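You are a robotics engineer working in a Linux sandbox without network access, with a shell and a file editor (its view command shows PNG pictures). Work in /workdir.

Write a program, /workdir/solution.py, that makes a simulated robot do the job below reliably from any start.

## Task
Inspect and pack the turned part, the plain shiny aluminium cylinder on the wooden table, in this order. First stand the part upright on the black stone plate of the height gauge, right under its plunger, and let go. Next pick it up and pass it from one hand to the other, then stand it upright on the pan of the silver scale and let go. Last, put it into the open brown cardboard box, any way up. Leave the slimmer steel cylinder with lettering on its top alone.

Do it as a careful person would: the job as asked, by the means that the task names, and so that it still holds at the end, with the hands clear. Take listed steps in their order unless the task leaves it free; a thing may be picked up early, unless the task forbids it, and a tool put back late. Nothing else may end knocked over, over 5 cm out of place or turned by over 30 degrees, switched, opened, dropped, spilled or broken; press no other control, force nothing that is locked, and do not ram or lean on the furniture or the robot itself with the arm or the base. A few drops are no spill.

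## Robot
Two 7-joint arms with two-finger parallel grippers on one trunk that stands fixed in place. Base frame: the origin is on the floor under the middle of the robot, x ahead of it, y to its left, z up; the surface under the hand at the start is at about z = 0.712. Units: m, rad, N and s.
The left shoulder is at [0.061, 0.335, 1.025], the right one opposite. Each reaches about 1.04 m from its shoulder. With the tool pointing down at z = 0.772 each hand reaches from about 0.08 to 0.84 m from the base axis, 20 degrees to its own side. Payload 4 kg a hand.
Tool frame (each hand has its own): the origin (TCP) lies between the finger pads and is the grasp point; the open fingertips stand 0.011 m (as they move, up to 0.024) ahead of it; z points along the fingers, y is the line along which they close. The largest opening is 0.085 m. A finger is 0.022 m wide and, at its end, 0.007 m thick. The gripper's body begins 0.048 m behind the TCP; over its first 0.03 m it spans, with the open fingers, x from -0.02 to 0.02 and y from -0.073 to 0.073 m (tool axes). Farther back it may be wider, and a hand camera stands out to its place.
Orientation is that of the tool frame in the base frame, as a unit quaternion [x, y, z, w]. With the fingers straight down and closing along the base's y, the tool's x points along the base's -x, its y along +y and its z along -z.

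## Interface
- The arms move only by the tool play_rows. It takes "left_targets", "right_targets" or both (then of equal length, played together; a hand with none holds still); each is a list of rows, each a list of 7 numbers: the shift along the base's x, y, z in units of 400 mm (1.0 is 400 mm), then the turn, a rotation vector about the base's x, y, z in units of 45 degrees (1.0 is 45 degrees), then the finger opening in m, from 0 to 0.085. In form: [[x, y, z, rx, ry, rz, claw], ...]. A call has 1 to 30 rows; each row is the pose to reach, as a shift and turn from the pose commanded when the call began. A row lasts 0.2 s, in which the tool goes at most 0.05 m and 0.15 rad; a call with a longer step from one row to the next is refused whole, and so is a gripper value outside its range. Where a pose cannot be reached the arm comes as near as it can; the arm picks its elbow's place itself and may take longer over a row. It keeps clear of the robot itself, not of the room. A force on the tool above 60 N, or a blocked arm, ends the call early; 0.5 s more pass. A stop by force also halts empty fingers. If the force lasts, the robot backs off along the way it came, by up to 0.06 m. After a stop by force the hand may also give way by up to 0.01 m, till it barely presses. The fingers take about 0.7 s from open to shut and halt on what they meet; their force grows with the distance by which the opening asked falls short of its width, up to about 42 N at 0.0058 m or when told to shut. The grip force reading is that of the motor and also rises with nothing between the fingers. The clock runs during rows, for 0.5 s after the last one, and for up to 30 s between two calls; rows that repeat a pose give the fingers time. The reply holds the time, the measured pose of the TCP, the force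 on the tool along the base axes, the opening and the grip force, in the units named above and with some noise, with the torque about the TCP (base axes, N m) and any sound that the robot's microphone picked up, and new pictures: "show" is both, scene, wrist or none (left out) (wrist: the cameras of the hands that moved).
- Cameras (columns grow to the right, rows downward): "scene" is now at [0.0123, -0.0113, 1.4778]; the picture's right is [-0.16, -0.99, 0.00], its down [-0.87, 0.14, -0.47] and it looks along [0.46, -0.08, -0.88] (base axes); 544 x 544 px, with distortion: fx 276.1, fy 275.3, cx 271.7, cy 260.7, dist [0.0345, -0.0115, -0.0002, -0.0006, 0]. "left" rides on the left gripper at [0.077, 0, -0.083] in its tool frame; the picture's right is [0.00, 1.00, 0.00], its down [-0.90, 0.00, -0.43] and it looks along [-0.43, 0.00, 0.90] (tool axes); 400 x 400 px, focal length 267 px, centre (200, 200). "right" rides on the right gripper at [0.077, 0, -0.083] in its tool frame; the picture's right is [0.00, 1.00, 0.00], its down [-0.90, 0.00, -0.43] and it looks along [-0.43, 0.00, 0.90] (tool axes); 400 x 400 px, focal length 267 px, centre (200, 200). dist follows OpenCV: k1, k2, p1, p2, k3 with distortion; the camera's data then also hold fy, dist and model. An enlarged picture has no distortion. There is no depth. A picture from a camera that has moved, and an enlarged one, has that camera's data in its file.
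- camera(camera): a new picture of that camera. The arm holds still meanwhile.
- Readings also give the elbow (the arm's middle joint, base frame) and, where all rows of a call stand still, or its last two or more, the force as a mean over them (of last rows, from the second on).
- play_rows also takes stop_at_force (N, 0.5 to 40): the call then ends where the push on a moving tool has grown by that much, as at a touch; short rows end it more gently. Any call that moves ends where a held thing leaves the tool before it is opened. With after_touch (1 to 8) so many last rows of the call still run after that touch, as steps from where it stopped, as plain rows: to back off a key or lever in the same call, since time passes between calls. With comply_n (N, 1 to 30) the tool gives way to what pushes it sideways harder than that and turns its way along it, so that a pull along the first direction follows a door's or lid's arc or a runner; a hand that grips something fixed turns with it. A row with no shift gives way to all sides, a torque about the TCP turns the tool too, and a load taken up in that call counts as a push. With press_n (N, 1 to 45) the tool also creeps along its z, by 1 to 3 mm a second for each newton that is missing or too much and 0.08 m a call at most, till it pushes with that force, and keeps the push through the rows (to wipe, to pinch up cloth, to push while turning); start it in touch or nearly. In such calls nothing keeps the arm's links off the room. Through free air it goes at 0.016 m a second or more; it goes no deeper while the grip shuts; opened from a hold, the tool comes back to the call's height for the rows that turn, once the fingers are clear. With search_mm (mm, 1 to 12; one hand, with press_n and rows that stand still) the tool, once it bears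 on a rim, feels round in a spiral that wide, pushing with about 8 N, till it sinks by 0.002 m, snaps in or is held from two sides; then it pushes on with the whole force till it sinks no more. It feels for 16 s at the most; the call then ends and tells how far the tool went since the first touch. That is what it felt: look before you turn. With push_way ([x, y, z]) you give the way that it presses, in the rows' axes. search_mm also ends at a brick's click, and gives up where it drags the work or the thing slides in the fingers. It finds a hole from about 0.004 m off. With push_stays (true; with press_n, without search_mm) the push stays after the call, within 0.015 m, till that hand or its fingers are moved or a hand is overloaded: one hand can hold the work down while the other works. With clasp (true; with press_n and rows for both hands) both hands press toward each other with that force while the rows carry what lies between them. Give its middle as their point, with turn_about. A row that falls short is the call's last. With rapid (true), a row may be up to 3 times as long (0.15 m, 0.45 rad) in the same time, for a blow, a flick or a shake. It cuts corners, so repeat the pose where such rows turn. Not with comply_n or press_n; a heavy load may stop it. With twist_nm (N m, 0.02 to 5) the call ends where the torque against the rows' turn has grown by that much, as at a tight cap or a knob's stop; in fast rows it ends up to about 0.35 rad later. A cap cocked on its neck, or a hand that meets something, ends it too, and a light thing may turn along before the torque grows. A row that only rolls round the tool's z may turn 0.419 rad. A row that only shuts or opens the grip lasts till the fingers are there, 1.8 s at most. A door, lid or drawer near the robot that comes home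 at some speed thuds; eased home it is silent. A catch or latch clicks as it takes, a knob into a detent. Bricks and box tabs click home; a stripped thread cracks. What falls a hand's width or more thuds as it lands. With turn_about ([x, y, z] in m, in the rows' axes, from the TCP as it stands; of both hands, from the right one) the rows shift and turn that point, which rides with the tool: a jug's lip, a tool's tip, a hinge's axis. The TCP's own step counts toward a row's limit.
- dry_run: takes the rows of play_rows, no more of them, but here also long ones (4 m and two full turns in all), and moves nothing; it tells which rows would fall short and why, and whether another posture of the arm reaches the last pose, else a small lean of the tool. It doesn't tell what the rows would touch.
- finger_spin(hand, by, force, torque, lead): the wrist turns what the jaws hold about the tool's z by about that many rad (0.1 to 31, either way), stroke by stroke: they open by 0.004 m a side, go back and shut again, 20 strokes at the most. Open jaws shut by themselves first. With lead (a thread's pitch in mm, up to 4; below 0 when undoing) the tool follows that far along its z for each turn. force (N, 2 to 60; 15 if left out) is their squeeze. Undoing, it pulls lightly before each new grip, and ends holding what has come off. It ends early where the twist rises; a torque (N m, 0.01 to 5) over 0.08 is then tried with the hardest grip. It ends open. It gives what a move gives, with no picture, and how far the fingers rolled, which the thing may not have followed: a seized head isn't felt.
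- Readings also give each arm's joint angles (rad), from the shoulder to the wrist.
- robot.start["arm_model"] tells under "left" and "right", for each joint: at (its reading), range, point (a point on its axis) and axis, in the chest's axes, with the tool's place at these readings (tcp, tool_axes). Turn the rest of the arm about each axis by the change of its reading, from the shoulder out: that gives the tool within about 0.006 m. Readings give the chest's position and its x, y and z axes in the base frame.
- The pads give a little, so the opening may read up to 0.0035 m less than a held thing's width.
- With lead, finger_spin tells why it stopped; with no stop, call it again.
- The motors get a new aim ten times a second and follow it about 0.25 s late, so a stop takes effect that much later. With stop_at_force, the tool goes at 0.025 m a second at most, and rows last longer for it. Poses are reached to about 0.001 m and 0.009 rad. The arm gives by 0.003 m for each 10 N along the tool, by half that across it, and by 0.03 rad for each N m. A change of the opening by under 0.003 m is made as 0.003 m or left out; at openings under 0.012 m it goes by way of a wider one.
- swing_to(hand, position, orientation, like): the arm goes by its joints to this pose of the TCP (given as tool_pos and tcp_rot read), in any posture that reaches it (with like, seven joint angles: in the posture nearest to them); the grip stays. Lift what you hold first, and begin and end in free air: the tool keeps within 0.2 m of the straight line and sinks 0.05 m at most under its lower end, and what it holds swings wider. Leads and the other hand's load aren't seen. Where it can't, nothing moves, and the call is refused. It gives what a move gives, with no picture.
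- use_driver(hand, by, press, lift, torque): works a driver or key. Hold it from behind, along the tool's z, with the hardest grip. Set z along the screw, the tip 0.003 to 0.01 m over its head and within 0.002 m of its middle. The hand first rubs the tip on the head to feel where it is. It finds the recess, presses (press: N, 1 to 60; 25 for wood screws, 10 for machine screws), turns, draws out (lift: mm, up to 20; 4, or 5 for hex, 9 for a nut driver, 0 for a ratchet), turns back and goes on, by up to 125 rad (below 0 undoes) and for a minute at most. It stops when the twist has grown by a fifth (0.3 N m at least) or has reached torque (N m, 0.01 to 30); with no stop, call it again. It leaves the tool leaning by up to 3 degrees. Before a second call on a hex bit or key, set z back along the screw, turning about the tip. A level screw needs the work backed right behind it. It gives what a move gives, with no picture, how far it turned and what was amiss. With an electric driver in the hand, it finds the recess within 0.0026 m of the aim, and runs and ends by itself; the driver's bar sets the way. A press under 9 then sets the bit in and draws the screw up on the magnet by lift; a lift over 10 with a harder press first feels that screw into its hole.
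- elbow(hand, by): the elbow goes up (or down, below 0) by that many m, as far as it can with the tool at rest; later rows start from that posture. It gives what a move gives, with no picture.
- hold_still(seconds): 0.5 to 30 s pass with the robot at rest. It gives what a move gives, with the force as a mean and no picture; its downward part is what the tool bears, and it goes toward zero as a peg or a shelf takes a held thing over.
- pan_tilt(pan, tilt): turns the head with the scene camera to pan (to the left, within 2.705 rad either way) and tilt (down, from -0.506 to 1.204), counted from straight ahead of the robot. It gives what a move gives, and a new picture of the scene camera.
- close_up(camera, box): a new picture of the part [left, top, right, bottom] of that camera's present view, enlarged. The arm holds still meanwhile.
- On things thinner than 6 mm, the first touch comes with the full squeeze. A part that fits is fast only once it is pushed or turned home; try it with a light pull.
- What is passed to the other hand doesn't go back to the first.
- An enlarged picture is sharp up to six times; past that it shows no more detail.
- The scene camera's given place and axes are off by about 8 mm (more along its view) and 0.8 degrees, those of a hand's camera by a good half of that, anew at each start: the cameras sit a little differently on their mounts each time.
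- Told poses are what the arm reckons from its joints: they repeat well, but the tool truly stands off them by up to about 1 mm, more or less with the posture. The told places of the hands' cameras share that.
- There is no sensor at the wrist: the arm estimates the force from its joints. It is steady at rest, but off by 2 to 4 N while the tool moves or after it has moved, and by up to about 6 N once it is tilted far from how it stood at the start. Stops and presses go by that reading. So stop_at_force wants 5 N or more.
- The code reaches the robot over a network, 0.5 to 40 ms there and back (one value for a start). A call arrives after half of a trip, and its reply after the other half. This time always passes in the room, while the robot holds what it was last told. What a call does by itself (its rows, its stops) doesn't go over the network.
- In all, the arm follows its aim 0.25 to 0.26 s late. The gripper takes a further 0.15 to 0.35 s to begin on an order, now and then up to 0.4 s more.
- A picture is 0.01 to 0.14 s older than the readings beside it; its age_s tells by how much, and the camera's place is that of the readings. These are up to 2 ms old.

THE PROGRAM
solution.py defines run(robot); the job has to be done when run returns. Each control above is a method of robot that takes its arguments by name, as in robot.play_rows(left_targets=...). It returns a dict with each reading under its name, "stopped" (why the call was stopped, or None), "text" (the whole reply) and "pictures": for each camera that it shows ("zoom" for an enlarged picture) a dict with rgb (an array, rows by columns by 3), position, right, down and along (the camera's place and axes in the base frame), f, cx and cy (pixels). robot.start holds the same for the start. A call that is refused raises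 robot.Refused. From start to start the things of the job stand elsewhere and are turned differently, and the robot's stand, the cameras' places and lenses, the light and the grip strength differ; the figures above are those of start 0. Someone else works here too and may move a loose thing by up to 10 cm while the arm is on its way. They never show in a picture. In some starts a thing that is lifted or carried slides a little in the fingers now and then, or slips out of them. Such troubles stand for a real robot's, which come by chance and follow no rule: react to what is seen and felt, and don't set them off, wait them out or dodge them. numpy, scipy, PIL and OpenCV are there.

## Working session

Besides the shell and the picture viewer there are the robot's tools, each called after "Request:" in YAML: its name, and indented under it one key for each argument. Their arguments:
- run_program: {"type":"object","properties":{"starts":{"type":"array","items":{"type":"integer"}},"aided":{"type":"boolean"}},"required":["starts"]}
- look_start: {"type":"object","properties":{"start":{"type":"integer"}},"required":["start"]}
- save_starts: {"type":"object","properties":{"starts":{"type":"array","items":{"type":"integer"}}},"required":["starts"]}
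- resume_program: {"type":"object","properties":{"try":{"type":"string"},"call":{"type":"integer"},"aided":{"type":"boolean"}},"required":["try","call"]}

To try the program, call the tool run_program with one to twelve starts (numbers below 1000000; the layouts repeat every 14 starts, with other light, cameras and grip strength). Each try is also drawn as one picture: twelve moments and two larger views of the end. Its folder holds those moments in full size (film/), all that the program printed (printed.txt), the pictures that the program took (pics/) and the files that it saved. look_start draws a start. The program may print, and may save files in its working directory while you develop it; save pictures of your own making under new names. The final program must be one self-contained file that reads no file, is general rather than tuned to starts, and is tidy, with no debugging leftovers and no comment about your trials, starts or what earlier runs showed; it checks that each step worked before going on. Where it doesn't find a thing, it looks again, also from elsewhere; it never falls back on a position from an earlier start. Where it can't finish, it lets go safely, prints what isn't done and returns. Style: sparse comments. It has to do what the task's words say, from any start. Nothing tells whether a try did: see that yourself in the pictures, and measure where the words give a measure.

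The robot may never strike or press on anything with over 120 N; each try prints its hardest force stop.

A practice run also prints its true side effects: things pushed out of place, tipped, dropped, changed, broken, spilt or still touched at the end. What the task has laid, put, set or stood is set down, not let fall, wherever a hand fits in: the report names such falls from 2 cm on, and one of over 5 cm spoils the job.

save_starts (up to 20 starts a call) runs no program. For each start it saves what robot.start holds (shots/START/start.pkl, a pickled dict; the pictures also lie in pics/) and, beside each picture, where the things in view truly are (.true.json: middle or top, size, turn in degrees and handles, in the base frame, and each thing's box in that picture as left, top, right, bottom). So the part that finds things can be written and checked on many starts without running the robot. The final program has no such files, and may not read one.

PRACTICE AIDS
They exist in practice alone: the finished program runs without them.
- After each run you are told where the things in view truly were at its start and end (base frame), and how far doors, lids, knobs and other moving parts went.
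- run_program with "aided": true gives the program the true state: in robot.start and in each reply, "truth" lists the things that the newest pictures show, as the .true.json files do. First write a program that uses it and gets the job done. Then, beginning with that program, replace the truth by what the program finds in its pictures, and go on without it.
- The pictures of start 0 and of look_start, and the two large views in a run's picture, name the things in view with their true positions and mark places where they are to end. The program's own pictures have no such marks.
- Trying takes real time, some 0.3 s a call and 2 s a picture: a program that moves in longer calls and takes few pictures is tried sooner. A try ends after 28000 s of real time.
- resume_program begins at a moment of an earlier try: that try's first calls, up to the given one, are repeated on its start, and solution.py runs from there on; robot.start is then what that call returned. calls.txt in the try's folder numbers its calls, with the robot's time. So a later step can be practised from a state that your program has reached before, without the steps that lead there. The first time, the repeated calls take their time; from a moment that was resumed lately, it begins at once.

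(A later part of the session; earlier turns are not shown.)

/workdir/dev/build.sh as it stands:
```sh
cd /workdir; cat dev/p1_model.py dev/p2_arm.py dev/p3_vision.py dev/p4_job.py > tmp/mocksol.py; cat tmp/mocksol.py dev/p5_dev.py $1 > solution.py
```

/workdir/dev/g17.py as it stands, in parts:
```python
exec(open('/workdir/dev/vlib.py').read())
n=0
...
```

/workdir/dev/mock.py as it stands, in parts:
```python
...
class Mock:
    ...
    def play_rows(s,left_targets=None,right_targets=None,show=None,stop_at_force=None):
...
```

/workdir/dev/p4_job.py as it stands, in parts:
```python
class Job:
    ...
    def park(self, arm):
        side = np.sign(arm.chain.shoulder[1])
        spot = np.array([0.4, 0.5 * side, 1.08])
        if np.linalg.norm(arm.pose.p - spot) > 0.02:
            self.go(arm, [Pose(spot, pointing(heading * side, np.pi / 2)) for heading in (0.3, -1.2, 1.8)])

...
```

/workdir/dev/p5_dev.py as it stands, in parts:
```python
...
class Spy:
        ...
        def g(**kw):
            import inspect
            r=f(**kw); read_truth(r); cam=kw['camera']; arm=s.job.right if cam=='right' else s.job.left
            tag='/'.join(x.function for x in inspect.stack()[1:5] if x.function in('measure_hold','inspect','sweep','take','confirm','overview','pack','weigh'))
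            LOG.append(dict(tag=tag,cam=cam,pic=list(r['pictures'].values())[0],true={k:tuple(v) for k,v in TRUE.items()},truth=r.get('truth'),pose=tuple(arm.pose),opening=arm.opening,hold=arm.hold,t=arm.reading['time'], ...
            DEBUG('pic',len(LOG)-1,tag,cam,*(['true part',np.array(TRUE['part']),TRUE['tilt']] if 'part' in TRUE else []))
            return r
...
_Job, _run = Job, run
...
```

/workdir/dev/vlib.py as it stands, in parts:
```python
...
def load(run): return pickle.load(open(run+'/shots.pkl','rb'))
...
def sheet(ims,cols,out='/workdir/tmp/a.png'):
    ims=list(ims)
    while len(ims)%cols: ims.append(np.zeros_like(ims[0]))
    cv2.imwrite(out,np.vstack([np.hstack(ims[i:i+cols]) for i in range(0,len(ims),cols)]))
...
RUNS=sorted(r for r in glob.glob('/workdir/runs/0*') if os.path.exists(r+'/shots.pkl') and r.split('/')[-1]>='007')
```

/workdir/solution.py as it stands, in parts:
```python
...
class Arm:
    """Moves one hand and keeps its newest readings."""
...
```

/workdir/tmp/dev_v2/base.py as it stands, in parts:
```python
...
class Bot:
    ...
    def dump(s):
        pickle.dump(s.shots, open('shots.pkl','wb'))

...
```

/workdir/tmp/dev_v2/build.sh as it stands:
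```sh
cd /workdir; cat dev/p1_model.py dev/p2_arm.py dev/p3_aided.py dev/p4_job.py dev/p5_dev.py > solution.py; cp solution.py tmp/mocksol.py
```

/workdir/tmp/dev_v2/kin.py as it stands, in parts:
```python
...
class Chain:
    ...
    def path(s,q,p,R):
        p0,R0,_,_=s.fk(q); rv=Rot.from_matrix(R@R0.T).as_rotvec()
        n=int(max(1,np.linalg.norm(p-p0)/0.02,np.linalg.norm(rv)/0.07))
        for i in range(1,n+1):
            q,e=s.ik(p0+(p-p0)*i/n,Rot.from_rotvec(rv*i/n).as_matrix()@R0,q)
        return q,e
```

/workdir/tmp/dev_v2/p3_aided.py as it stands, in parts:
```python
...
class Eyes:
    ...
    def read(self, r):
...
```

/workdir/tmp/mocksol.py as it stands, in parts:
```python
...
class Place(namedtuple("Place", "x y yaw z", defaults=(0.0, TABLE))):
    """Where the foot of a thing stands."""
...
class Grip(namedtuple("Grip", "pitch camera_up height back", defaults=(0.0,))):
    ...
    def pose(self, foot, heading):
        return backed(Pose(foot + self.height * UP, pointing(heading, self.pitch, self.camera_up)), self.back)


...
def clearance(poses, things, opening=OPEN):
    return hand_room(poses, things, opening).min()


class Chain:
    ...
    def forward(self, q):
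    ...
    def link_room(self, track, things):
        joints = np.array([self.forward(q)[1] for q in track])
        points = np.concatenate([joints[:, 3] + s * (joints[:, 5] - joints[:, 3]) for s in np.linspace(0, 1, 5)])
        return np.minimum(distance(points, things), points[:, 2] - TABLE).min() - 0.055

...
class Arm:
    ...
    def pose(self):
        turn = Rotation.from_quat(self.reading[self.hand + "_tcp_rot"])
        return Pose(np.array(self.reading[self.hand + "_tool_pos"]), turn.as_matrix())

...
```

```bash
cd /workdir; ls runs/025_start112/film; cat runs/025_start112/pics/056_left.json; cat > dev/g18.py <<'EOF'
exec(open('/workdir/dev/vlib.py').read())
import json
run=sys.argv[1]
fs=sorted(glob.glob(run+'/pics/*_left.png'))[1:]
ims=[]
for f in fs:
    im=cv2.imread(f); im=(255*(im/255)**0.7).astype(np.uint8); cv2.putText(im,os.path.basename(f)[:3],(5,25),0,0.9,(0,0,255),2); ims.append(cv2.resize(im,(300,300),interpolation=cv2.INTER_AREA))
sheet(ims,6)
EOF
python3 dev/g18.py runs/025_start112
```

```text
00_0s.png
01_18s.png
02_59s.png
03_76s.png
04_92s.png
05_118s.png
06_134s.png
07_161s.png
08_180s.png
09_208s.png
10_245s.png
11_266s.png
{"position": [0.5927, 0.2655, 0.8782], "right": [-0.6691, -0.7432, -0.0015], "down": [-0.6701, 0.6025, 0.4336], "along": [-0.3213, 0.2911, -0.9011], "f": 266.7, "cx": 200.0, "cy": 200.0, "age_s": 0.055}
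```

View /workdir/tmp/a.png

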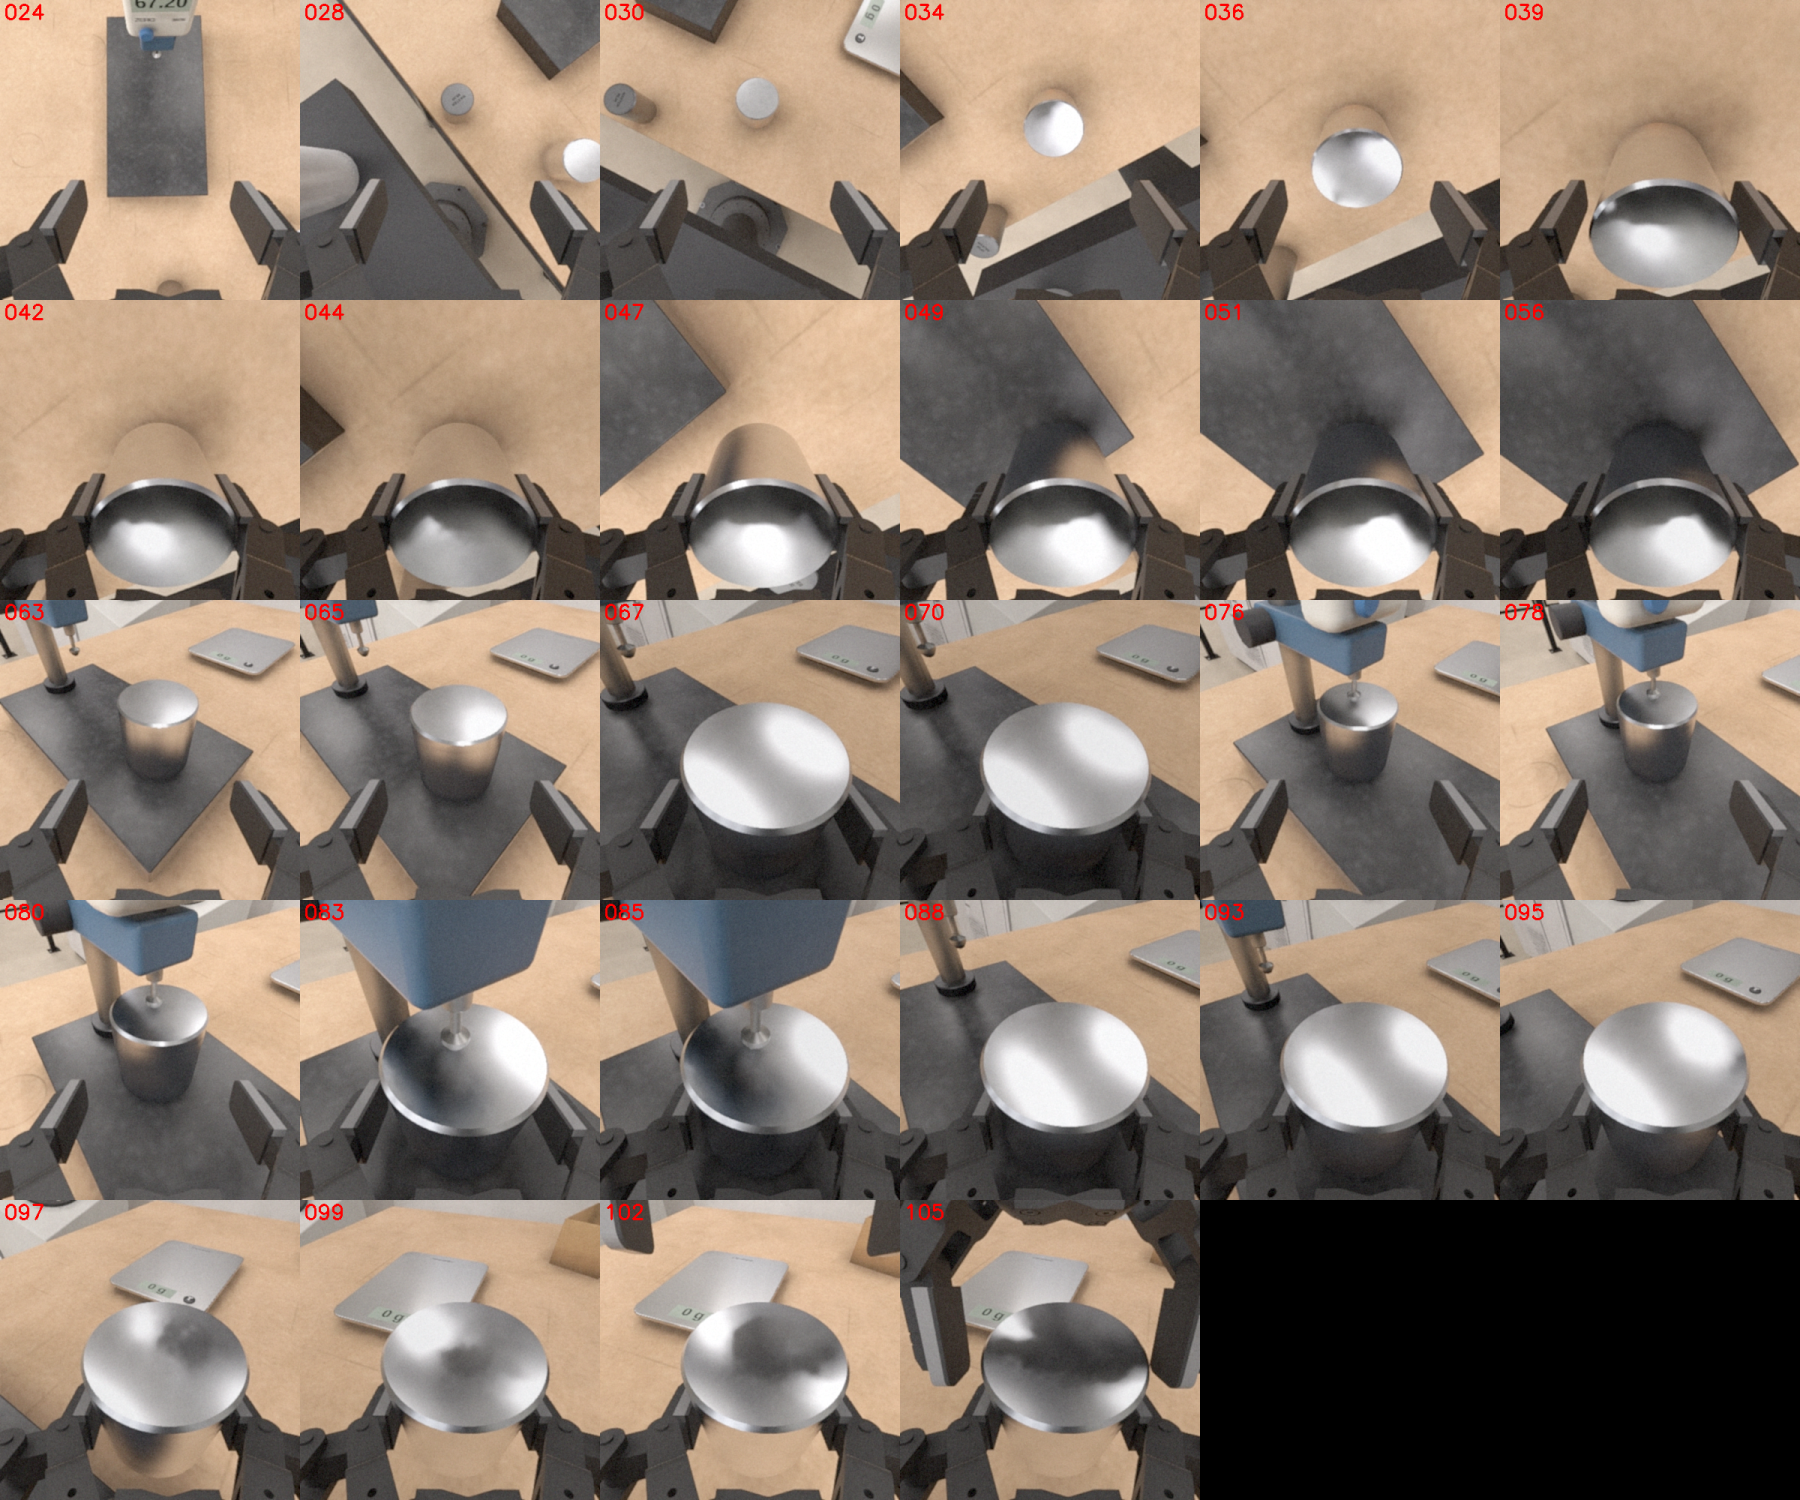

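```bash
cd /workdir; cat > dev/g19.py <<'EOF'
exec(open('/workdir/dev/vlib.py').read())
out=[]
for run in [r for r in RUNS if r.split('/')[-1]>='010']:
    log=load(run); g=[(k,np.array(e['true']['gauge'])) for k,e in enumerate(log) if 'gauge' in e['true']]
    if not g: continue
    d=g[-1][1]-g[0][1]; out.append(np.hypot(*d[:2]))
    if out[-1]>0.0015:
        k=next(k for k,p in g if np.hypot(*(p-g[0][1])[:2])>0.0015); print(run[-11:],d[:3],k,log[k-1]['tag'],log[k]['tag'])
print(len(out))
EOF
python3 dev/g19.py; cat > dev/ex3.py <<'EOF'

def run(robot):
    arm=Arm(robot,'left'); arm.claw=0.0; print(robot.start['text'][:700])
    def show(r):
        T={t['name']:t for t in r.get('truth') or []}
        print(r['time'],r['left_tool_pos'],r['left_wrist_force'],r['left_ft_torque'],r['stopped'],{k[:9]:(t.get('centre') or t.get('top'),t.get('tilt'),t.get('foot_top_z')) for k,t in T.items() if k[:6] in('turned','height','gauge ')})
    show(robot.camera(camera='left'))
    for i in range(12):
        r=robot.play_rows(left_targets=[[0.005*(k+1)/0.4,0,(0.001/0.4 if i==0 else 0),0,0,0,0.0] for k in range(2)],show='wrist',stop_at_force=15); show(r)
EOF
cp solution.py tmp/final_v1.py; sh dev/build.sh dev/ex3.py
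```

```text
/014_start0 [-0.002   0.011  -0.0698] 40 measure_hold overview
110
```

Request:
resume_program:
  try: "025_start112"
  call: 58
  aided: true

```text
start 112: the program crashed; ended at 127 s after 1 calls; force stops 0; side effects: part is still touched; picture: runs/026_start112/film.png
truly, at the start (base frame, m): turned aluminium part middle [0.387, 0.115, 0.746], turned 160.0 degrees; measuring spot top [0.65, 0.32, 0.752], turned 180.0 degrees; bench scale pan top [0.635, -0.098, 0.73], turned 180.0 degrees; small shipping box middle [0.371, -0.329, 0.751], turned -114.0 degrees; steel setting master middle [0.295, 0.3, 0.746], turned 180.0 degrees; bench scale tare button middle [0.58, 0.006, 0.731], slid to -0.0 (shut 0.0, open 0.002); height gauge middle [0.615, 0.32, 0.832], turned 180.0 degrees; bench scale middle [0.635, -0.08, 0.721], turned 180.0 degrees
truly, at the end (base frame, m): turned aluminium part middle [0.536, 0.319, 0.786], turned 153.0 degrees; measuring spot top [0.65, 0.32, 0.752], turned 180.0 degrees; bench scale pan top [0.635, -0.098, 0.73], turned 180.0 degrees; small shipping box middle [0.371, -0.329, 0.751], turned -114.0 degrees; height gauge middle [0.615, 0.32, 0.832], turned 180.0 degrees; gauge plunger middle [0.655, 0.32, 0.831], slid to -0.0 (shut 0.0, open 0.01); steel setting master middle [0.295, 0.3, 0.746], turned 180.0 degrees; bench scale tare button middle [0.58, 0.006, 0.731], slid to -0.0 (shut 0.0, open 0.002); bench scale middle [0.635, -0.08, 0.721], turned 180.0 degrees
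truly, parts that move: bench scale tare button slides from 0 (shut) to 2 (open) mm: -0 at the start, -0 to -0 on the way, -0 at the end; gauge plunger slides from 0 (shut) to 10 (open) mm: -0 at the start, -0 to -0 on the way, -0 at the end
taken
Traceback (most recent call last):
  File "solution.py", line 1283, in run
    show(robot.camera(camera='left'))
    ~~~~^^^^^^^^^^^^^^^^^^^^^^^^^^^^^
  File "solution.py", line 1282, in show
    print(r['time'],r['left_tool_pos'],r['left_wrist_force'],r['left_ft_torque'],r['stopped'],{k[:9]:(t.get('centre') or t.get('top'),t.get('tilt'),t.get('foot_top_z')) for k,t in T.items() if k[:6] in('turned','height','gauge ')})
          ~^^^^^^^^
KeyError: 'time'
```

```bash
cd /workdir; sed -i "s/    show(robot.camera(camera='left'))/    show(robot.hold_still(seconds=0.5))/" dev/ex3.py; sh dev/build.sh dev/ex3.py
```

```text
(no output)
```

Request:
resume_program:
  try: "025_start112"
  call: 58
  aided: true

```text
start 112: the program ran to its end; ended at 139 s after 13 calls; force stops 0; side effects: part is still touched; picture: runs/027_start112/film.png
truly, at the start (base frame, m): turned aluminium part middle [0.387, 0.115, 0.746], turned 160.0 degrees; measuring spot top [0.65, 0.32, 0.752], turned 180.0 degrees; bench scale pan top [0.635, -0.098, 0.73], turned 180.0 degrees; small shipping box middle [0.371, -0.329, 0.751], turned -114.0 degrees; steel setting master middle [0.295, 0.3, 0.746], turned 180.0 degrees; bench scale tare button middle [0.58, 0.006, 0.731], slid to -0.0 (shut 0.0, open 0.002); height gauge middle [0.615, 0.32, 0.832], turned 180.0 degrees; bench scale middle [0.635, -0.08, 0.721], turned 180.0 degrees
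truly, at the end (base frame, m): turned aluminium part middle [0.657, 0.319, 0.786], turned 153.0 degrees; measuring spot top [0.65, 0.32, 0.752], turned 180.0 degrees; bench scale pan top [0.635, -0.098, 0.73], turned 180.0 degrees; small shipping box middle [0.371, -0.329, 0.751], turned -114.0 degrees; height gauge middle [0.615, 0.32, 0.832], turned 180.0 degrees; gauge plunger middle [0.655, 0.32, 0.832], slid to 0.0008 (shut 0.0, open 0.01); steel setting master middle [0.295, 0.3, 0.746], turned 180.0 degrees; bench scale middle [0.635, -0.08, 0.721], turned 180.0 degrees
truly, parts that move: bench scale tare button slides from 0 (shut) to 2 (open) mm: -0 at the start, -0 to -0 on the way, -0 at the end; gauge plunger slides from 0 (shut) to 10 (open) mm: -0 at the start, -0 to 0.8 on the way, 0.8 at the end
557, 0.319, 0.786], 0, [0.752, 0.82]), 'height ga': ([0.615, 0.32, 0.832], 0, [0.712, 0.952]), 'gauge plu': ([0.655, 0.32, 0.831], None, None)}
130.4 [0.5645, 0.3201, 0.7774] [-1.8, -1.8, -2.0] [0.25, 0.24, 0.02] None {'turned al': ([0.566, 0.319, 0.786], 0, [0.752, 0.82]), 'height ga': ([0.615, 0.32, 0.832], 0, [0.712, 0.952]), 'gauge plu': ([0.655, 0.32, 0.831], None, None)}
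131.4 [0.5754, 0.3204, 0.7774] [-1.9, -2.5, -0.5] [0.25, 0.3, 0.06] None {'turned al': ([0.577, 0.319, 0.786], 0, [0.752, 0.82]), 'height ga': ([0.615, 0.32, 0.832], 0, [0.712, 0.952]), 'gauge plu': ([0.655, 0.32, 0.831], None, None)}
132.3 [0.5848, 0.3206, 0.7774] [-2.3, -2.9, -2.5] [0.14, 0.22, 0.27] None {'turned al': ([0.587, 0.319, 0.786], 0, [0.752, 0.82]), 'height ga': ([0.615, 0.32, 0.832], 0, [0.712, 0.952]), 'gauge plu': ([0.655, 0.32, 0.831], None, None)}
133.3 [0.5948, 0.3203, 0.7773] [-3.7, -1.9, -1.3] [0.09, 0.34, 0.34] None {'turned al': ([0.597, 0.319, 0.786], 0, [0.752, 0.82]), 'height ga': ([0.615, 0.32, 0.832], 0, [0.712, 0.952]), 'gauge plu': ([0.655, 0.32, 0.831], None, None)}
134.2 [0.6052, 0.3198, 0.7772] [-5.0, -2.5, -1.9] [0.21, 0.09, 0.57] None {'turned al': ([0.607, 0.318, 0.786], 0, [0.752, 0.82]), 'height ga': ([0.615, 0.32, 0.832], 0, [0.712, 0.952]), 'gauge plu': ([0.655, 0.32, 0.831], None, None)}
135.2 [0.6147, 0.3208, 0.7773] [-3.2, -2.2, -0.2] [0.41, 0.3, 0.27] None {'turned al': ([0.617, 0.319, 0.786], 0, [0.752, 0.82]), 'height ga': ([0.615, 0.32, 0.832], 0, [0.712, 0.952]), 'gauge plu': ([0.655, 0.32, 0.831], None, None)}
136.1 [0.6248, 0.3201, 0.7772] [-1.8, -1.6, -1.7] [0.24, 0.12, 0.27] None {'turned al': ([0.627, 0.319, 0.786], 0, [0.752, 0.82]), 'height ga': ([0.615, 0.32, 0.832], 0, [0.712, 0.952]), 'gauge plu': ([0.655, 0.32, 0.832], None, None)}
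137.0 [0.635, 0.3205, 0.7773] [-4.7, -2.0, -1.8] [0.2, 0.03, 0.4] None {'turned al': ([0.637, 0.319, 0.786], 0, [0.752, 0.82]), 'height ga': ([0.615, 0.32, 0.832], 0, [0.712, 0.952]), 'gauge plu': ([0.655, 0.32, 0.832], None, None)}
138.0 [0.645, 0.3204, 0.7775] [-3.3, -1.9, -2.4] [0.16, -0.05, 0.21] None {'turned al': ([0.647, 0.319, 0.786], 0, [0.752, 0.82]), 'height ga': ([0.615, 0.32, 0.832], 0, [0.712, 0.952]), 'gauge plu': ([0.655, 0.32, 0.832], None, None)}
138.9 [0.6554, 0.3209, 0.7773] [-3.3, -3.2, -1.5] [0.43, -0.04, 0.44] None {'turned al': ([0.657, 0.319, 0.786], 0, [0.752, 0.82]), 'height ga': ([0.615, 0.32, 0.832], 0, [0.712, 0.952]), 'gauge plu': ([0.655, 0.32, 0.832], None, None)}
```

```bash
cd /workdir; cat runs/027_start112/printed.txt | cut -c1-330
```

```text
taken
127.6 [0.5345, 0.3201, 0.7775] [-3.0, -1.8, 1.9] [0.2, -0.04, 0.35] None {'turned al': ([0.536, 0.319, 0.786], 0, [0.752, 0.82]), 'height ga': ([0.615, 0.32, 0.832], 0, [0.712, 0.952]), 'gauge plu': ([0.655, 0.32, 0.831], None, None)}
128.6 [0.5447, 0.3206, 0.7774] [-2.5, -2.2, -2.1] [0.21, 0.12, 0.38] None {'turned al': ([0.546, 0.319, 0.786], 0, [0.752, 0.82]), 'height ga': ([0.615, 0.32, 0.832], 0, [0.712, 0.952]), 'gauge plu': ([0.655, 0.32, 0.831], None, None)}
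129.5 [0.5549, 0.3205, 0.7773] [-3.6, -2.1, -2.9] [-0.02, 0.01, 0.33] None {'turned al': ([0.557, 0.319, 0.786], 0, [0.752, 0.82]), 'height ga': ([0.615, 0.32, 0.832], 0, [0.712, 0.952]), 'gauge plu': ([0.655, 0.32, 0.831], None, None)}
130.4 [0.5645, 0.3201, 0.7774] [-1.8, -1.8, -2.0] [0.25, 0.24, 0.02] None {'turned al': ([0.566, 0.319, 0.786], 0, [0.752, 0.82]), 'height ga': ([0.615, 0.32, 0.832], 0, [0.712, 0.952]), 'gauge plu': ([0.655, 0.32, 0.831], None, None)}
131.4 [0.5754, 0.3204, 0.7774] [-1.9, -2.5, -0.5] [0.25, 0.3, 0.06] None {'turned al': ([0.577, 0.319, 0.786], 0, [0.752, 0.82]), 'height ga': ([0.615, 0.32, 0.832], 0, [0.712, 0.952]), 'gauge plu': ([0.655, 0.32, 0.831], None, None)}
132.3 [0.5848, 0.3206, 0.7774] [-2.3, -2.9, -2.5] [0.14, 0.22, 0.27] None {'turned al': ([0.587, 0.319, 0.786], 0, [0.752, 0.82]), 'height ga': ([0.615, 0.32, 0.832], 0, [0.712, 0.952]), 'gauge plu': ([0.655, 0.32, 0.831], None, None)}
133.3 [0.5948, 0.3203, 0.7773] [-3.7, -1.9, -1.3] [0.09, 0.34, 0.34] None {'turned al': ([0.597, 0.319, 0.786], 0, [0.752, 0.82]), 'height ga': ([0.615, 0.32, 0.832], 0, [0.712, 0.952]), 'gauge plu': ([0.655, 0.32, 0.831], None, None)}
134.2 [0.6052, 0.3198, 0.7772] [-5.0, -2.5, -1.9] [0.21, 0.09, 0.57] None {'turned al': ([0.607, 0.318, 0.786], 0, [0.752, 0.82]), 'height ga': ([0.615, 0.32, 0.832], 0, [0.712, 0.952]), 'gauge plu': ([0.655, 0.32, 0.831], None, None)}
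135.2 [0.6147, 0.3208, 0.7773] [-3.2, -2.2, -0.2] [0.41, 0.3, 0.27] None {'turned al': ([0.617, 0.319, 0.786], 0, [0.752, 0.82]), 'height ga': ([0.615, 0.32, 0.832], 0, [0.712, 0.952]), 'gauge plu': ([0.655, 0.32, 0.831], None, None)}
136.1 [0.6248, 0.3201, 0.7772] [-1.8, -1.6, -1.7] [0.24, 0.12, 0.27] None {'turned al': ([0.627, 0.319, 0.786], 0, [0.752, 0.82]), 'height ga': ([0.615, 0.32, 0.832], 0, [0.712, 0.952]), 'gauge plu': ([0.655, 0.32, 0.832], None, None)}
137.0 [0.635, 0.3205, 0.7773] [-4.7, -2.0, -1.8] [0.2, 0.03, 0.4] None {'turned al': ([0.637, 0.319, 0.786], 0, [0.752, 0.82]), 'height ga': ([0.615, 0.32, 0.832], 0, [0.712, 0.952]), 'gauge plu': ([0.655, 0.32, 0.832], None, None)}
138.0 [0.645, 0.3204, 0.7775] [-3.3, -1.9, -2.4] [0.16, -0.05, 0.21] None {'turned al': ([0.647, 0.319, 0.786], 0, [0.752, 0.82]), 'height ga': ([0.615, 0.32, 0.832], 0, [0.712, 0.952]), 'gauge plu': ([0.655, 0.32, 0.832], None, None)}
138.9 [0.6554, 0.3209, 0.7773] [-3.3, -3.2, -1.5] [0.43, -0.04, 0.44] None {'turned al': ([0.657, 0.319, 0.786], 0, [0.752, 0.82]), 'height ga': ([0.615, 0.32, 0.832], 0, [0.712, 0.952]), 'gauge plu': ([0.655, 0.32, 0.832], None, None)}
```

```bash
cd /workdir; cat > dev/ex3.py <<'EOF'

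def run(robot):
    r=robot.start
    print({k:r.get(k) for k in ('time','left_tool_pos','left_tcp_rot','left_wrist_force','left_ft_torque','stopped')})
    r=robot.camera(camera='left')
    print({t['name'][:9]:(t.get('centre') or t.get('top'),t.get('tilt'),t.get('foot_top_z')) for t in r['truth']})
EOF
sh dev/build.sh dev/ex3.py
```

```text
(no output)
```

Request:
resume_program:
  try: "025_start112"
  call: 59
  aided: true

```text
start 112: the program ran to its end; ended at 132 s after 1 calls; force stops 0; side effects: part is still touched; picture: runs/028_start112/film.png
truly, at the start (base frame, m): turned aluminium part middle [0.387, 0.115, 0.746], turned 160.0 degrees; measuring spot top [0.65, 0.32, 0.752], turned 180.0 degrees; bench scale pan top [0.635, -0.098, 0.73], turned 180.0 degrees; small shipping box middle [0.371, -0.329, 0.751], turned -114.0 degrees; steel setting master middle [0.295, 0.3, 0.746], turned 180.0 degrees; bench scale tare button middle [0.58, 0.006, 0.731], slid to -0.0 (shut 0.0, open 0.002); height gauge middle [0.615, 0.32, 0.832], turned 180.0 degrees; bench scale middle [0.635, -0.08, 0.721], turned 180.0 degrees
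truly, at the end (base frame, m): turned aluminium part middle [0.653, 0.318, 0.786], turned 153.0 degrees; bench scale pan top [0.635, -0.098, 0.73], turned 180.0 degrees; small shipping box middle [0.371, -0.329, 0.751], turned -114.0 degrees; height gauge middle [0.615, 0.32, 0.832], turned 180.0 degrees; gauge plunger middle [0.655, 0.32, 0.832], slid to 0.0008 (shut 0.0, open 0.01); steel setting master middle [0.295, 0.3, 0.746], turned 180.0 degrees; bench scale middle [0.635, -0.08, 0.721], turned 180.0 degrees
truly, parts that move: bench scale tare button slides from 0 (shut) to 2 (open) mm: -0 at the start, -0 to -0 on the way, -0 at the end; gauge plunger slides from 0 (shut) to 10 (open) mm: -0 at the start, -0 to 0.8 on the way, 0.8 at the end
{'time': 132.3, 'left_tool_pos': [0.6512, 0.3191, 0.7774], 'left_tcp_rot': [0.765, -0.321, 0.514, 0.219], 'left_wrist_force': [-2.4, -2.4, -1.5], 'left_ft_torque': [0.19, 0.15, 0.21], 'stopped': None}
{'turned al': ([0.653, 0.318, 0.786], 0, [0.752, 0.82]), 'measuring': ([0.65, 0.32, 0.752], None, None), 'bench sca': ([0.635, -0.08, 0.721], 0, [0.712, 0.73]), 'small shi': ([0.371, -0.329, 0.751], 0, [0.712, 0.79]), 'height ga': ([0.615, 0.32, 0.832], 0, [0.712, 0.952]), 'gauge plu': ([0.655, 0.32, 0.832], None, None), 'steel set': ([0.295, 0.3, 0.746], 0, [0.712, 0.78])}
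```

Request:
resume_program:
  try: "025_start112"
  call: 117
  aided: true

```text
start 112: the program ran to its end; ended at 200 s after 1 calls; force stops 0; side effects: none; picture: runs/029_start112/film.png
truly, at the start (base frame, m): turned aluminium part middle [0.387, 0.115, 0.746], turned 160.0 degrees; measuring spot top [0.65, 0.32, 0.752], turned 180.0 degrees; bench scale pan top [0.635, -0.098, 0.73], turned 180.0 degrees; small shipping box middle [0.371, -0.329, 0.751], turned -114.0 degrees; steel setting master middle [0.295, 0.3, 0.746], turned 180.0 degrees; bench scale tare button middle [0.58, 0.006, 0.731], slid to -0.0 (shut 0.0, open 0.002); height gauge middle [0.615, 0.32, 0.832], turned 180.0 degrees; bench scale middle [0.635, -0.08, 0.721], turned 180.0 degrees
truly, at the end (base frame, m): turned aluminium part middle [0.633, -0.102, 0.764], turned 61.0 degrees; measuring spot top [0.65, 0.32, 0.752], turned 180.0 degrees; bench scale pan top [0.635, -0.098, 0.73], turned 180.0 degrees; small shipping box middle [0.371, -0.329, 0.751], turned -114.0 degrees; bench scale middle [0.635, -0.08, 0.721], turned 180.0 degrees; bench scale tare button middle [0.58, 0.006, 0.731], slid to -0.0 (shut 0.0, open 0.002); steel setting master middle [0.295, 0.3, 0.746], turned 180.0 degrees; height gauge middle [0.615, 0.32, 0.832], turned 180.0 degrees
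truly, parts that move: bench scale tare button slides from 0 (shut) to 2 (open) mm: -0 at the start, -0 to -0 on the way, -0 at the end; gauge plunger slides from 0 (shut) to 10 (open) mm: -0 at the start, -0 to 0.8 on the way, -0 at the end
{'time': 199.7, 'left_tool_pos': [0.4432, 0.2979, 0.9234], 'left_tcp_rot': [0.679, -0.474, 0.46, 0.321], 'left_wrist_force': [-1.7, -1.9, 3.5], 'left_ft_torque': [0.51, 0.08, 0.21], 'stopped': None}
{'turned al': ([0.633, -0.102, 0.764], 0, [0.73, 0.798]), 'measuring': ([0.65, 0.32, 0.752], None, None), 'bench sca': ([0.58, 0.006, 0.731], None, None), 'small shi': ([0.371, -0.329, 0.751], 0, [0.712, 0.79]), 'steel set': ([0.295, 0.3, 0.746], 0, [0.712, 0.78]), 'height ga': ([0.615, 0.32, 0.832], 0, [0.712, 0.952])}
```

```bash
cd /workdir; python3 - <<'EOF'
import cv2,glob,numpy as np
fs=sorted(glob.glob('runs/025_start112/film/*.png'))[2:]
ims=[]
for f in fs:
    im=cv2.imread(f); h=im.shape[0]; c=im[int(.33*h):int(.66*h),int(.2*h):int(.53*h)]; c=cv2.resize(c,(400,400),interpolation=cv2.INTER_CUBIC); cv2.putText(c,f.split('/')[-1],(5,20),0,0.7,(0,0,255),2); ims.append(c)
cv2.imwrite('tmp/a.png',np.vstack([np.hstack(ims[:5]),np.hstack(ims[5:10])])); print(im.shape)
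EOF
```

```text
(400, 640, 3)
```

View /workdir/tmp/a.png

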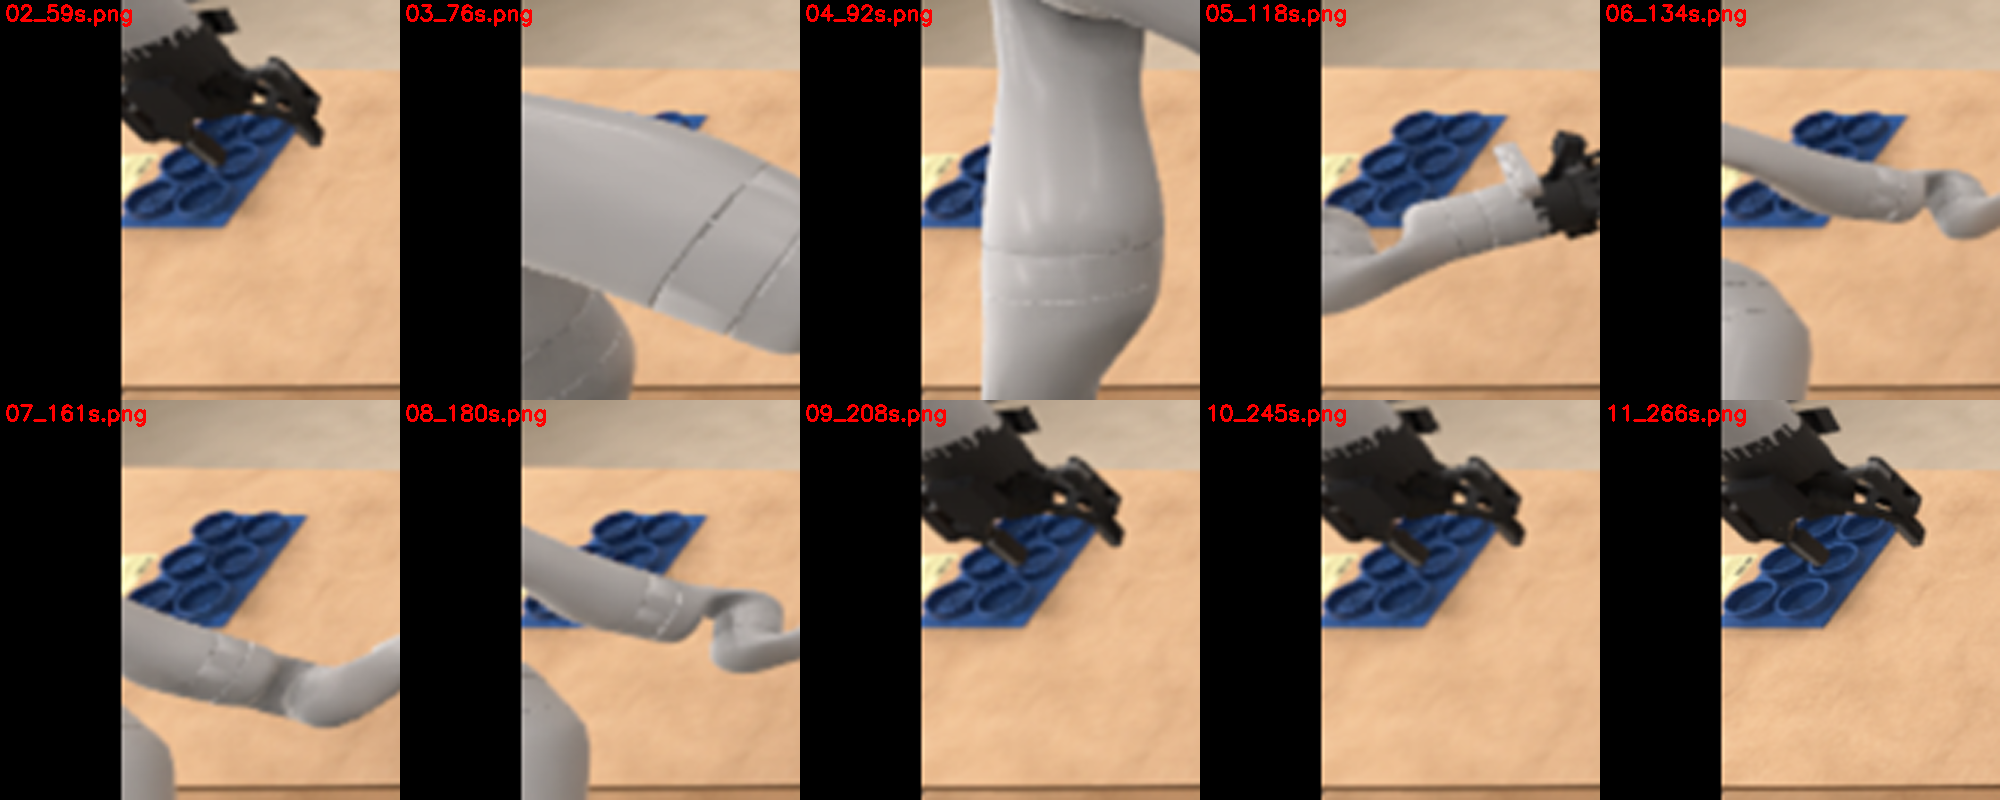

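Request:
resume_program:
  try: "025_start112"
  call: 118
  aided: true

```text
start 112: the program ran to its end; ended at 209 s after 1 calls; force stops 0; side effects: none; picture: runs/030_start112/film.png
truly, at the start (base frame, m): turned aluminium part middle [0.387, 0.115, 0.746], turned 160.0 degrees; measuring spot top [0.65, 0.32, 0.752], turned 180.0 degrees; bench scale pan top [0.635, -0.098, 0.73], turned 180.0 degrees; small shipping box middle [0.371, -0.329, 0.751], turned -114.0 degrees; steel setting master middle [0.295, 0.3, 0.746], turned 180.0 degrees; bench scale tare button middle [0.58, 0.006, 0.731], slid to -0.0 (shut 0.0, open 0.002); height gauge middle [0.615, 0.32, 0.832], turned 180.0 degrees; bench scale middle [0.635, -0.08, 0.721], turned 180.0 degrees
truly, at the end (base frame, m): turned aluminium part middle [0.633, -0.102, 0.764], turned 61.0 degrees; measuring spot top [0.65, 0.32, 0.752], turned 180.0 degrees; small shipping box middle [0.371, -0.329, 0.751], turned -114.0 degrees; bench scale middle [0.635, -0.08, 0.721], turned 180.0 degrees; bench scale tare button middle [0.58, 0.006, 0.731], slid to -0.0 (shut 0.0, open 0.002); steel setting master middle [0.295, 0.3, 0.746], turned 180.0 degrees; height gauge middle [0.615, 0.32, 0.832], turned 180.0 degrees
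truly, parts that move: bench scale tare button slides from 0 (shut) to 2 (open) mm: -0 at the start, -0 to -0 on the way, -0 at the end
{'time': 208.7, 'left_tool_pos': [0.4002, 0.5001, 1.0803], 'left_tcp_rot': [0.989, 0.15, 0.0, 0.003], 'left_wrist_force': [0.3, -1.0, 0.5], 'left_ft_torque': [0.15, 0.0, 0.0], 'stopped': None}
{'turned al': ([0.633, -0.102, 0.764], 0, [0.73, 0.798]), 'measuring': ([0.65, 0.32, 0.752], None, None), 'small shi': ([0.371, -0.329, 0.751], 0, [0.712, 0.79]), 'bench sca': ([0.58, 0.006, 0.731], None, None), 'steel set': ([0.295, 0.3, 0.746], 0, [0.712, 0.78]), 'height ga': ([0.615, 0.32, 0.832], 0, [0.712, 0.952])}
```

Request:
resume_program:
  try: "025_start112"
  call: 155
  aided: true

```text
start 112: the program ran to its end; ended at 267 s after 1 calls; force stops 0; side effects: none; picture: runs/031_start112/film.png
truly, at the start (base frame, m): turned aluminium part middle [0.387, 0.115, 0.746], turned 160.0 degrees; measuring spot top [0.65, 0.32, 0.752], turned 180.0 degrees; bench scale pan top [0.635, -0.098, 0.73], turned 180.0 degrees; small shipping box middle [0.371, -0.329, 0.751], turned -114.0 degrees; steel setting master middle [0.295, 0.3, 0.746], turned 180.0 degrees; bench scale tare button middle [0.58, 0.006, 0.731], slid to -0.0 (shut 0.0, open 0.002); height gauge middle [0.615, 0.32, 0.832], turned 180.0 degrees; bench scale middle [0.635, -0.08, 0.721], turned 180.0 degrees
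truly, at the end (base frame, m): turned aluminium part middle [0.37, -0.333, 0.75], turned 29.0 degrees; measuring spot top [0.65, 0.32, 0.752], turned 180.0 degrees; bench scale pan top [0.635, -0.098, 0.73], turned 180.0 degrees; small shipping box middle [0.371, -0.329, 0.751], turned -114.0 degrees; steel setting master middle [0.295, 0.3, 0.746], turned 180.0 degrees; height gauge middle [0.615, 0.32, 0.832], turned 180.0 degrees
truly, parts that move: bench scale tare button slides from 0 (shut) to 2 (open) mm: -0 at the start, -0 to -0 on the way, -0 at the end
{'time': 266.9, 'left_tool_pos': [0.4007, 0.4997, 1.0799], 'left_tcp_rot': [0.989, 0.15, 0.0, 0.003], 'left_wrist_force': [1.2, -0.8, 0.7], 'left_ft_torque': [-0.08, 0.27, -0.08], 'stopped': None}
{'turned al': ([0.37, -0.333, 0.75], 0, [0.716, 0.784]), 'measuring': ([0.65, 0.32, 0.752], None, None), 'small shi': ([0.371, -0.329, 0.751], 0, [0.712, 0.79]), 'steel set': ([0.295, 0.3, 0.746], 0, [0.712, 0.78]), 'height ga': ([0.615, 0.32, 0.832], 0, [0.712, 0.952])}
```

```bash
cd /workdir; python3 - <<'EOF'
import cv2,glob,numpy as np
fs=sorted(glob.glob('runs/025_start112/film/*.png'))[2:]
ims=[]
for f in fs:
    im=cv2.imread(f); c=im[135:235,215:315]; c=cv2.resize(c,(400,400),interpolation=cv2.INTER_CUBIC); cv2.putText(c,f.split('/')[-1],(5,20),0,0.7,(0,0,255),2)
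    cv2.line(c,(0,325),(400,325),(0,255,0),1); ims.append(c)
cv2.imwrite('tmp/a.png',np.vstack([np.hstack(ims[:5]),np.hstack(ims[5:10])])); print(im.shape)
EOF
```

```text
(400, 640, 3)
```

View /workdir/tmp/a.png

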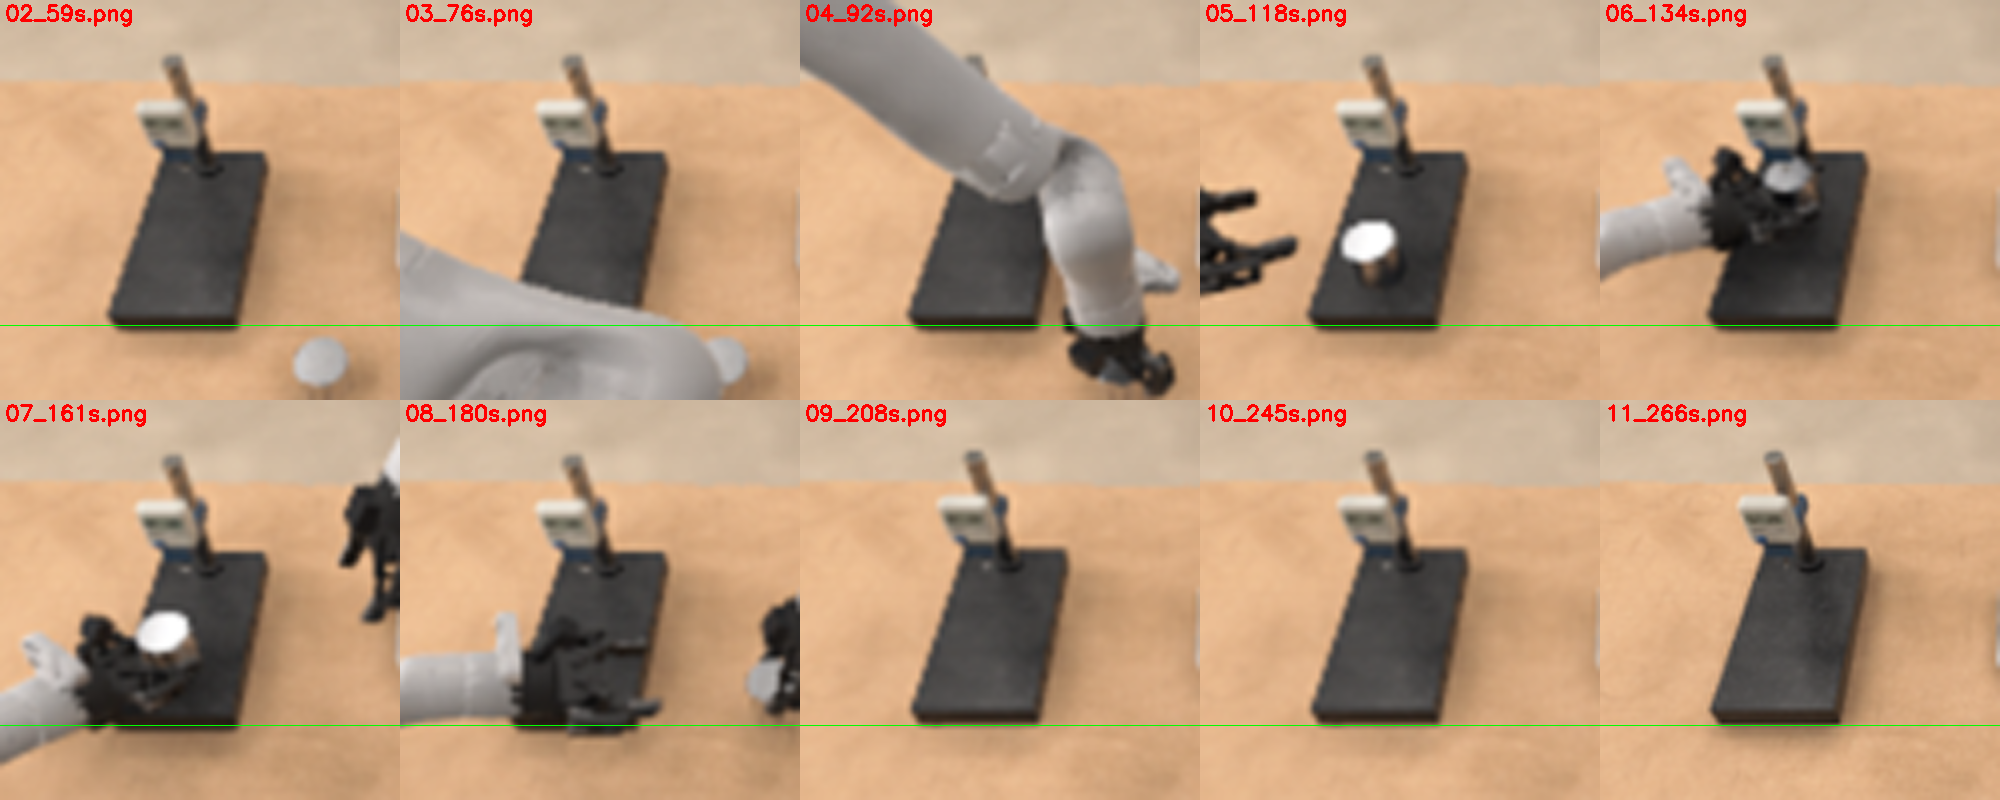

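```bash
cd /workdir; cat > dev/ex3.py <<'EOF'

def run(robot):
    job=_Job(robot); arm=job.left
    things={'gauge':Place(0.615,0.32,0),'scale':Place(0.635,-0.08,0),'box':Place(0.371,-0.329,1.15),'master':Place(0.295,0.3),'part':Place(0.633,-0.102,0,0.73)}
    job.things.update(things); print(arm.joints,arm.pose.p)
    pickle.dump((robot.start['arm_model'],robot.start['chest position'],arm.joints),open('st.pkl','wb'))
    class R:
        Refused=robot.Refused
        def swing_to(s,**k):
            q0=arm.joints; print('swing',k)
            r=robot.swing_to(**k); print(r['text'][:900]); q1=np.array(r['left_joint angles'])
            for q in np.linspace(q0,q1,13):
                p=arm.chain.forward(q)[0]; print(q,p.p,round(clearance([p],things),3),round(arm.chain.link_room([q],things),3))
            return r
        def play_rows(s,**k): print('rows',k); return robot.play_rows(**k)
    arm.robot=R(); job.park(arm)
EOF
sh dev/build.sh dev/ex3.py
```

```text
(no output)
```

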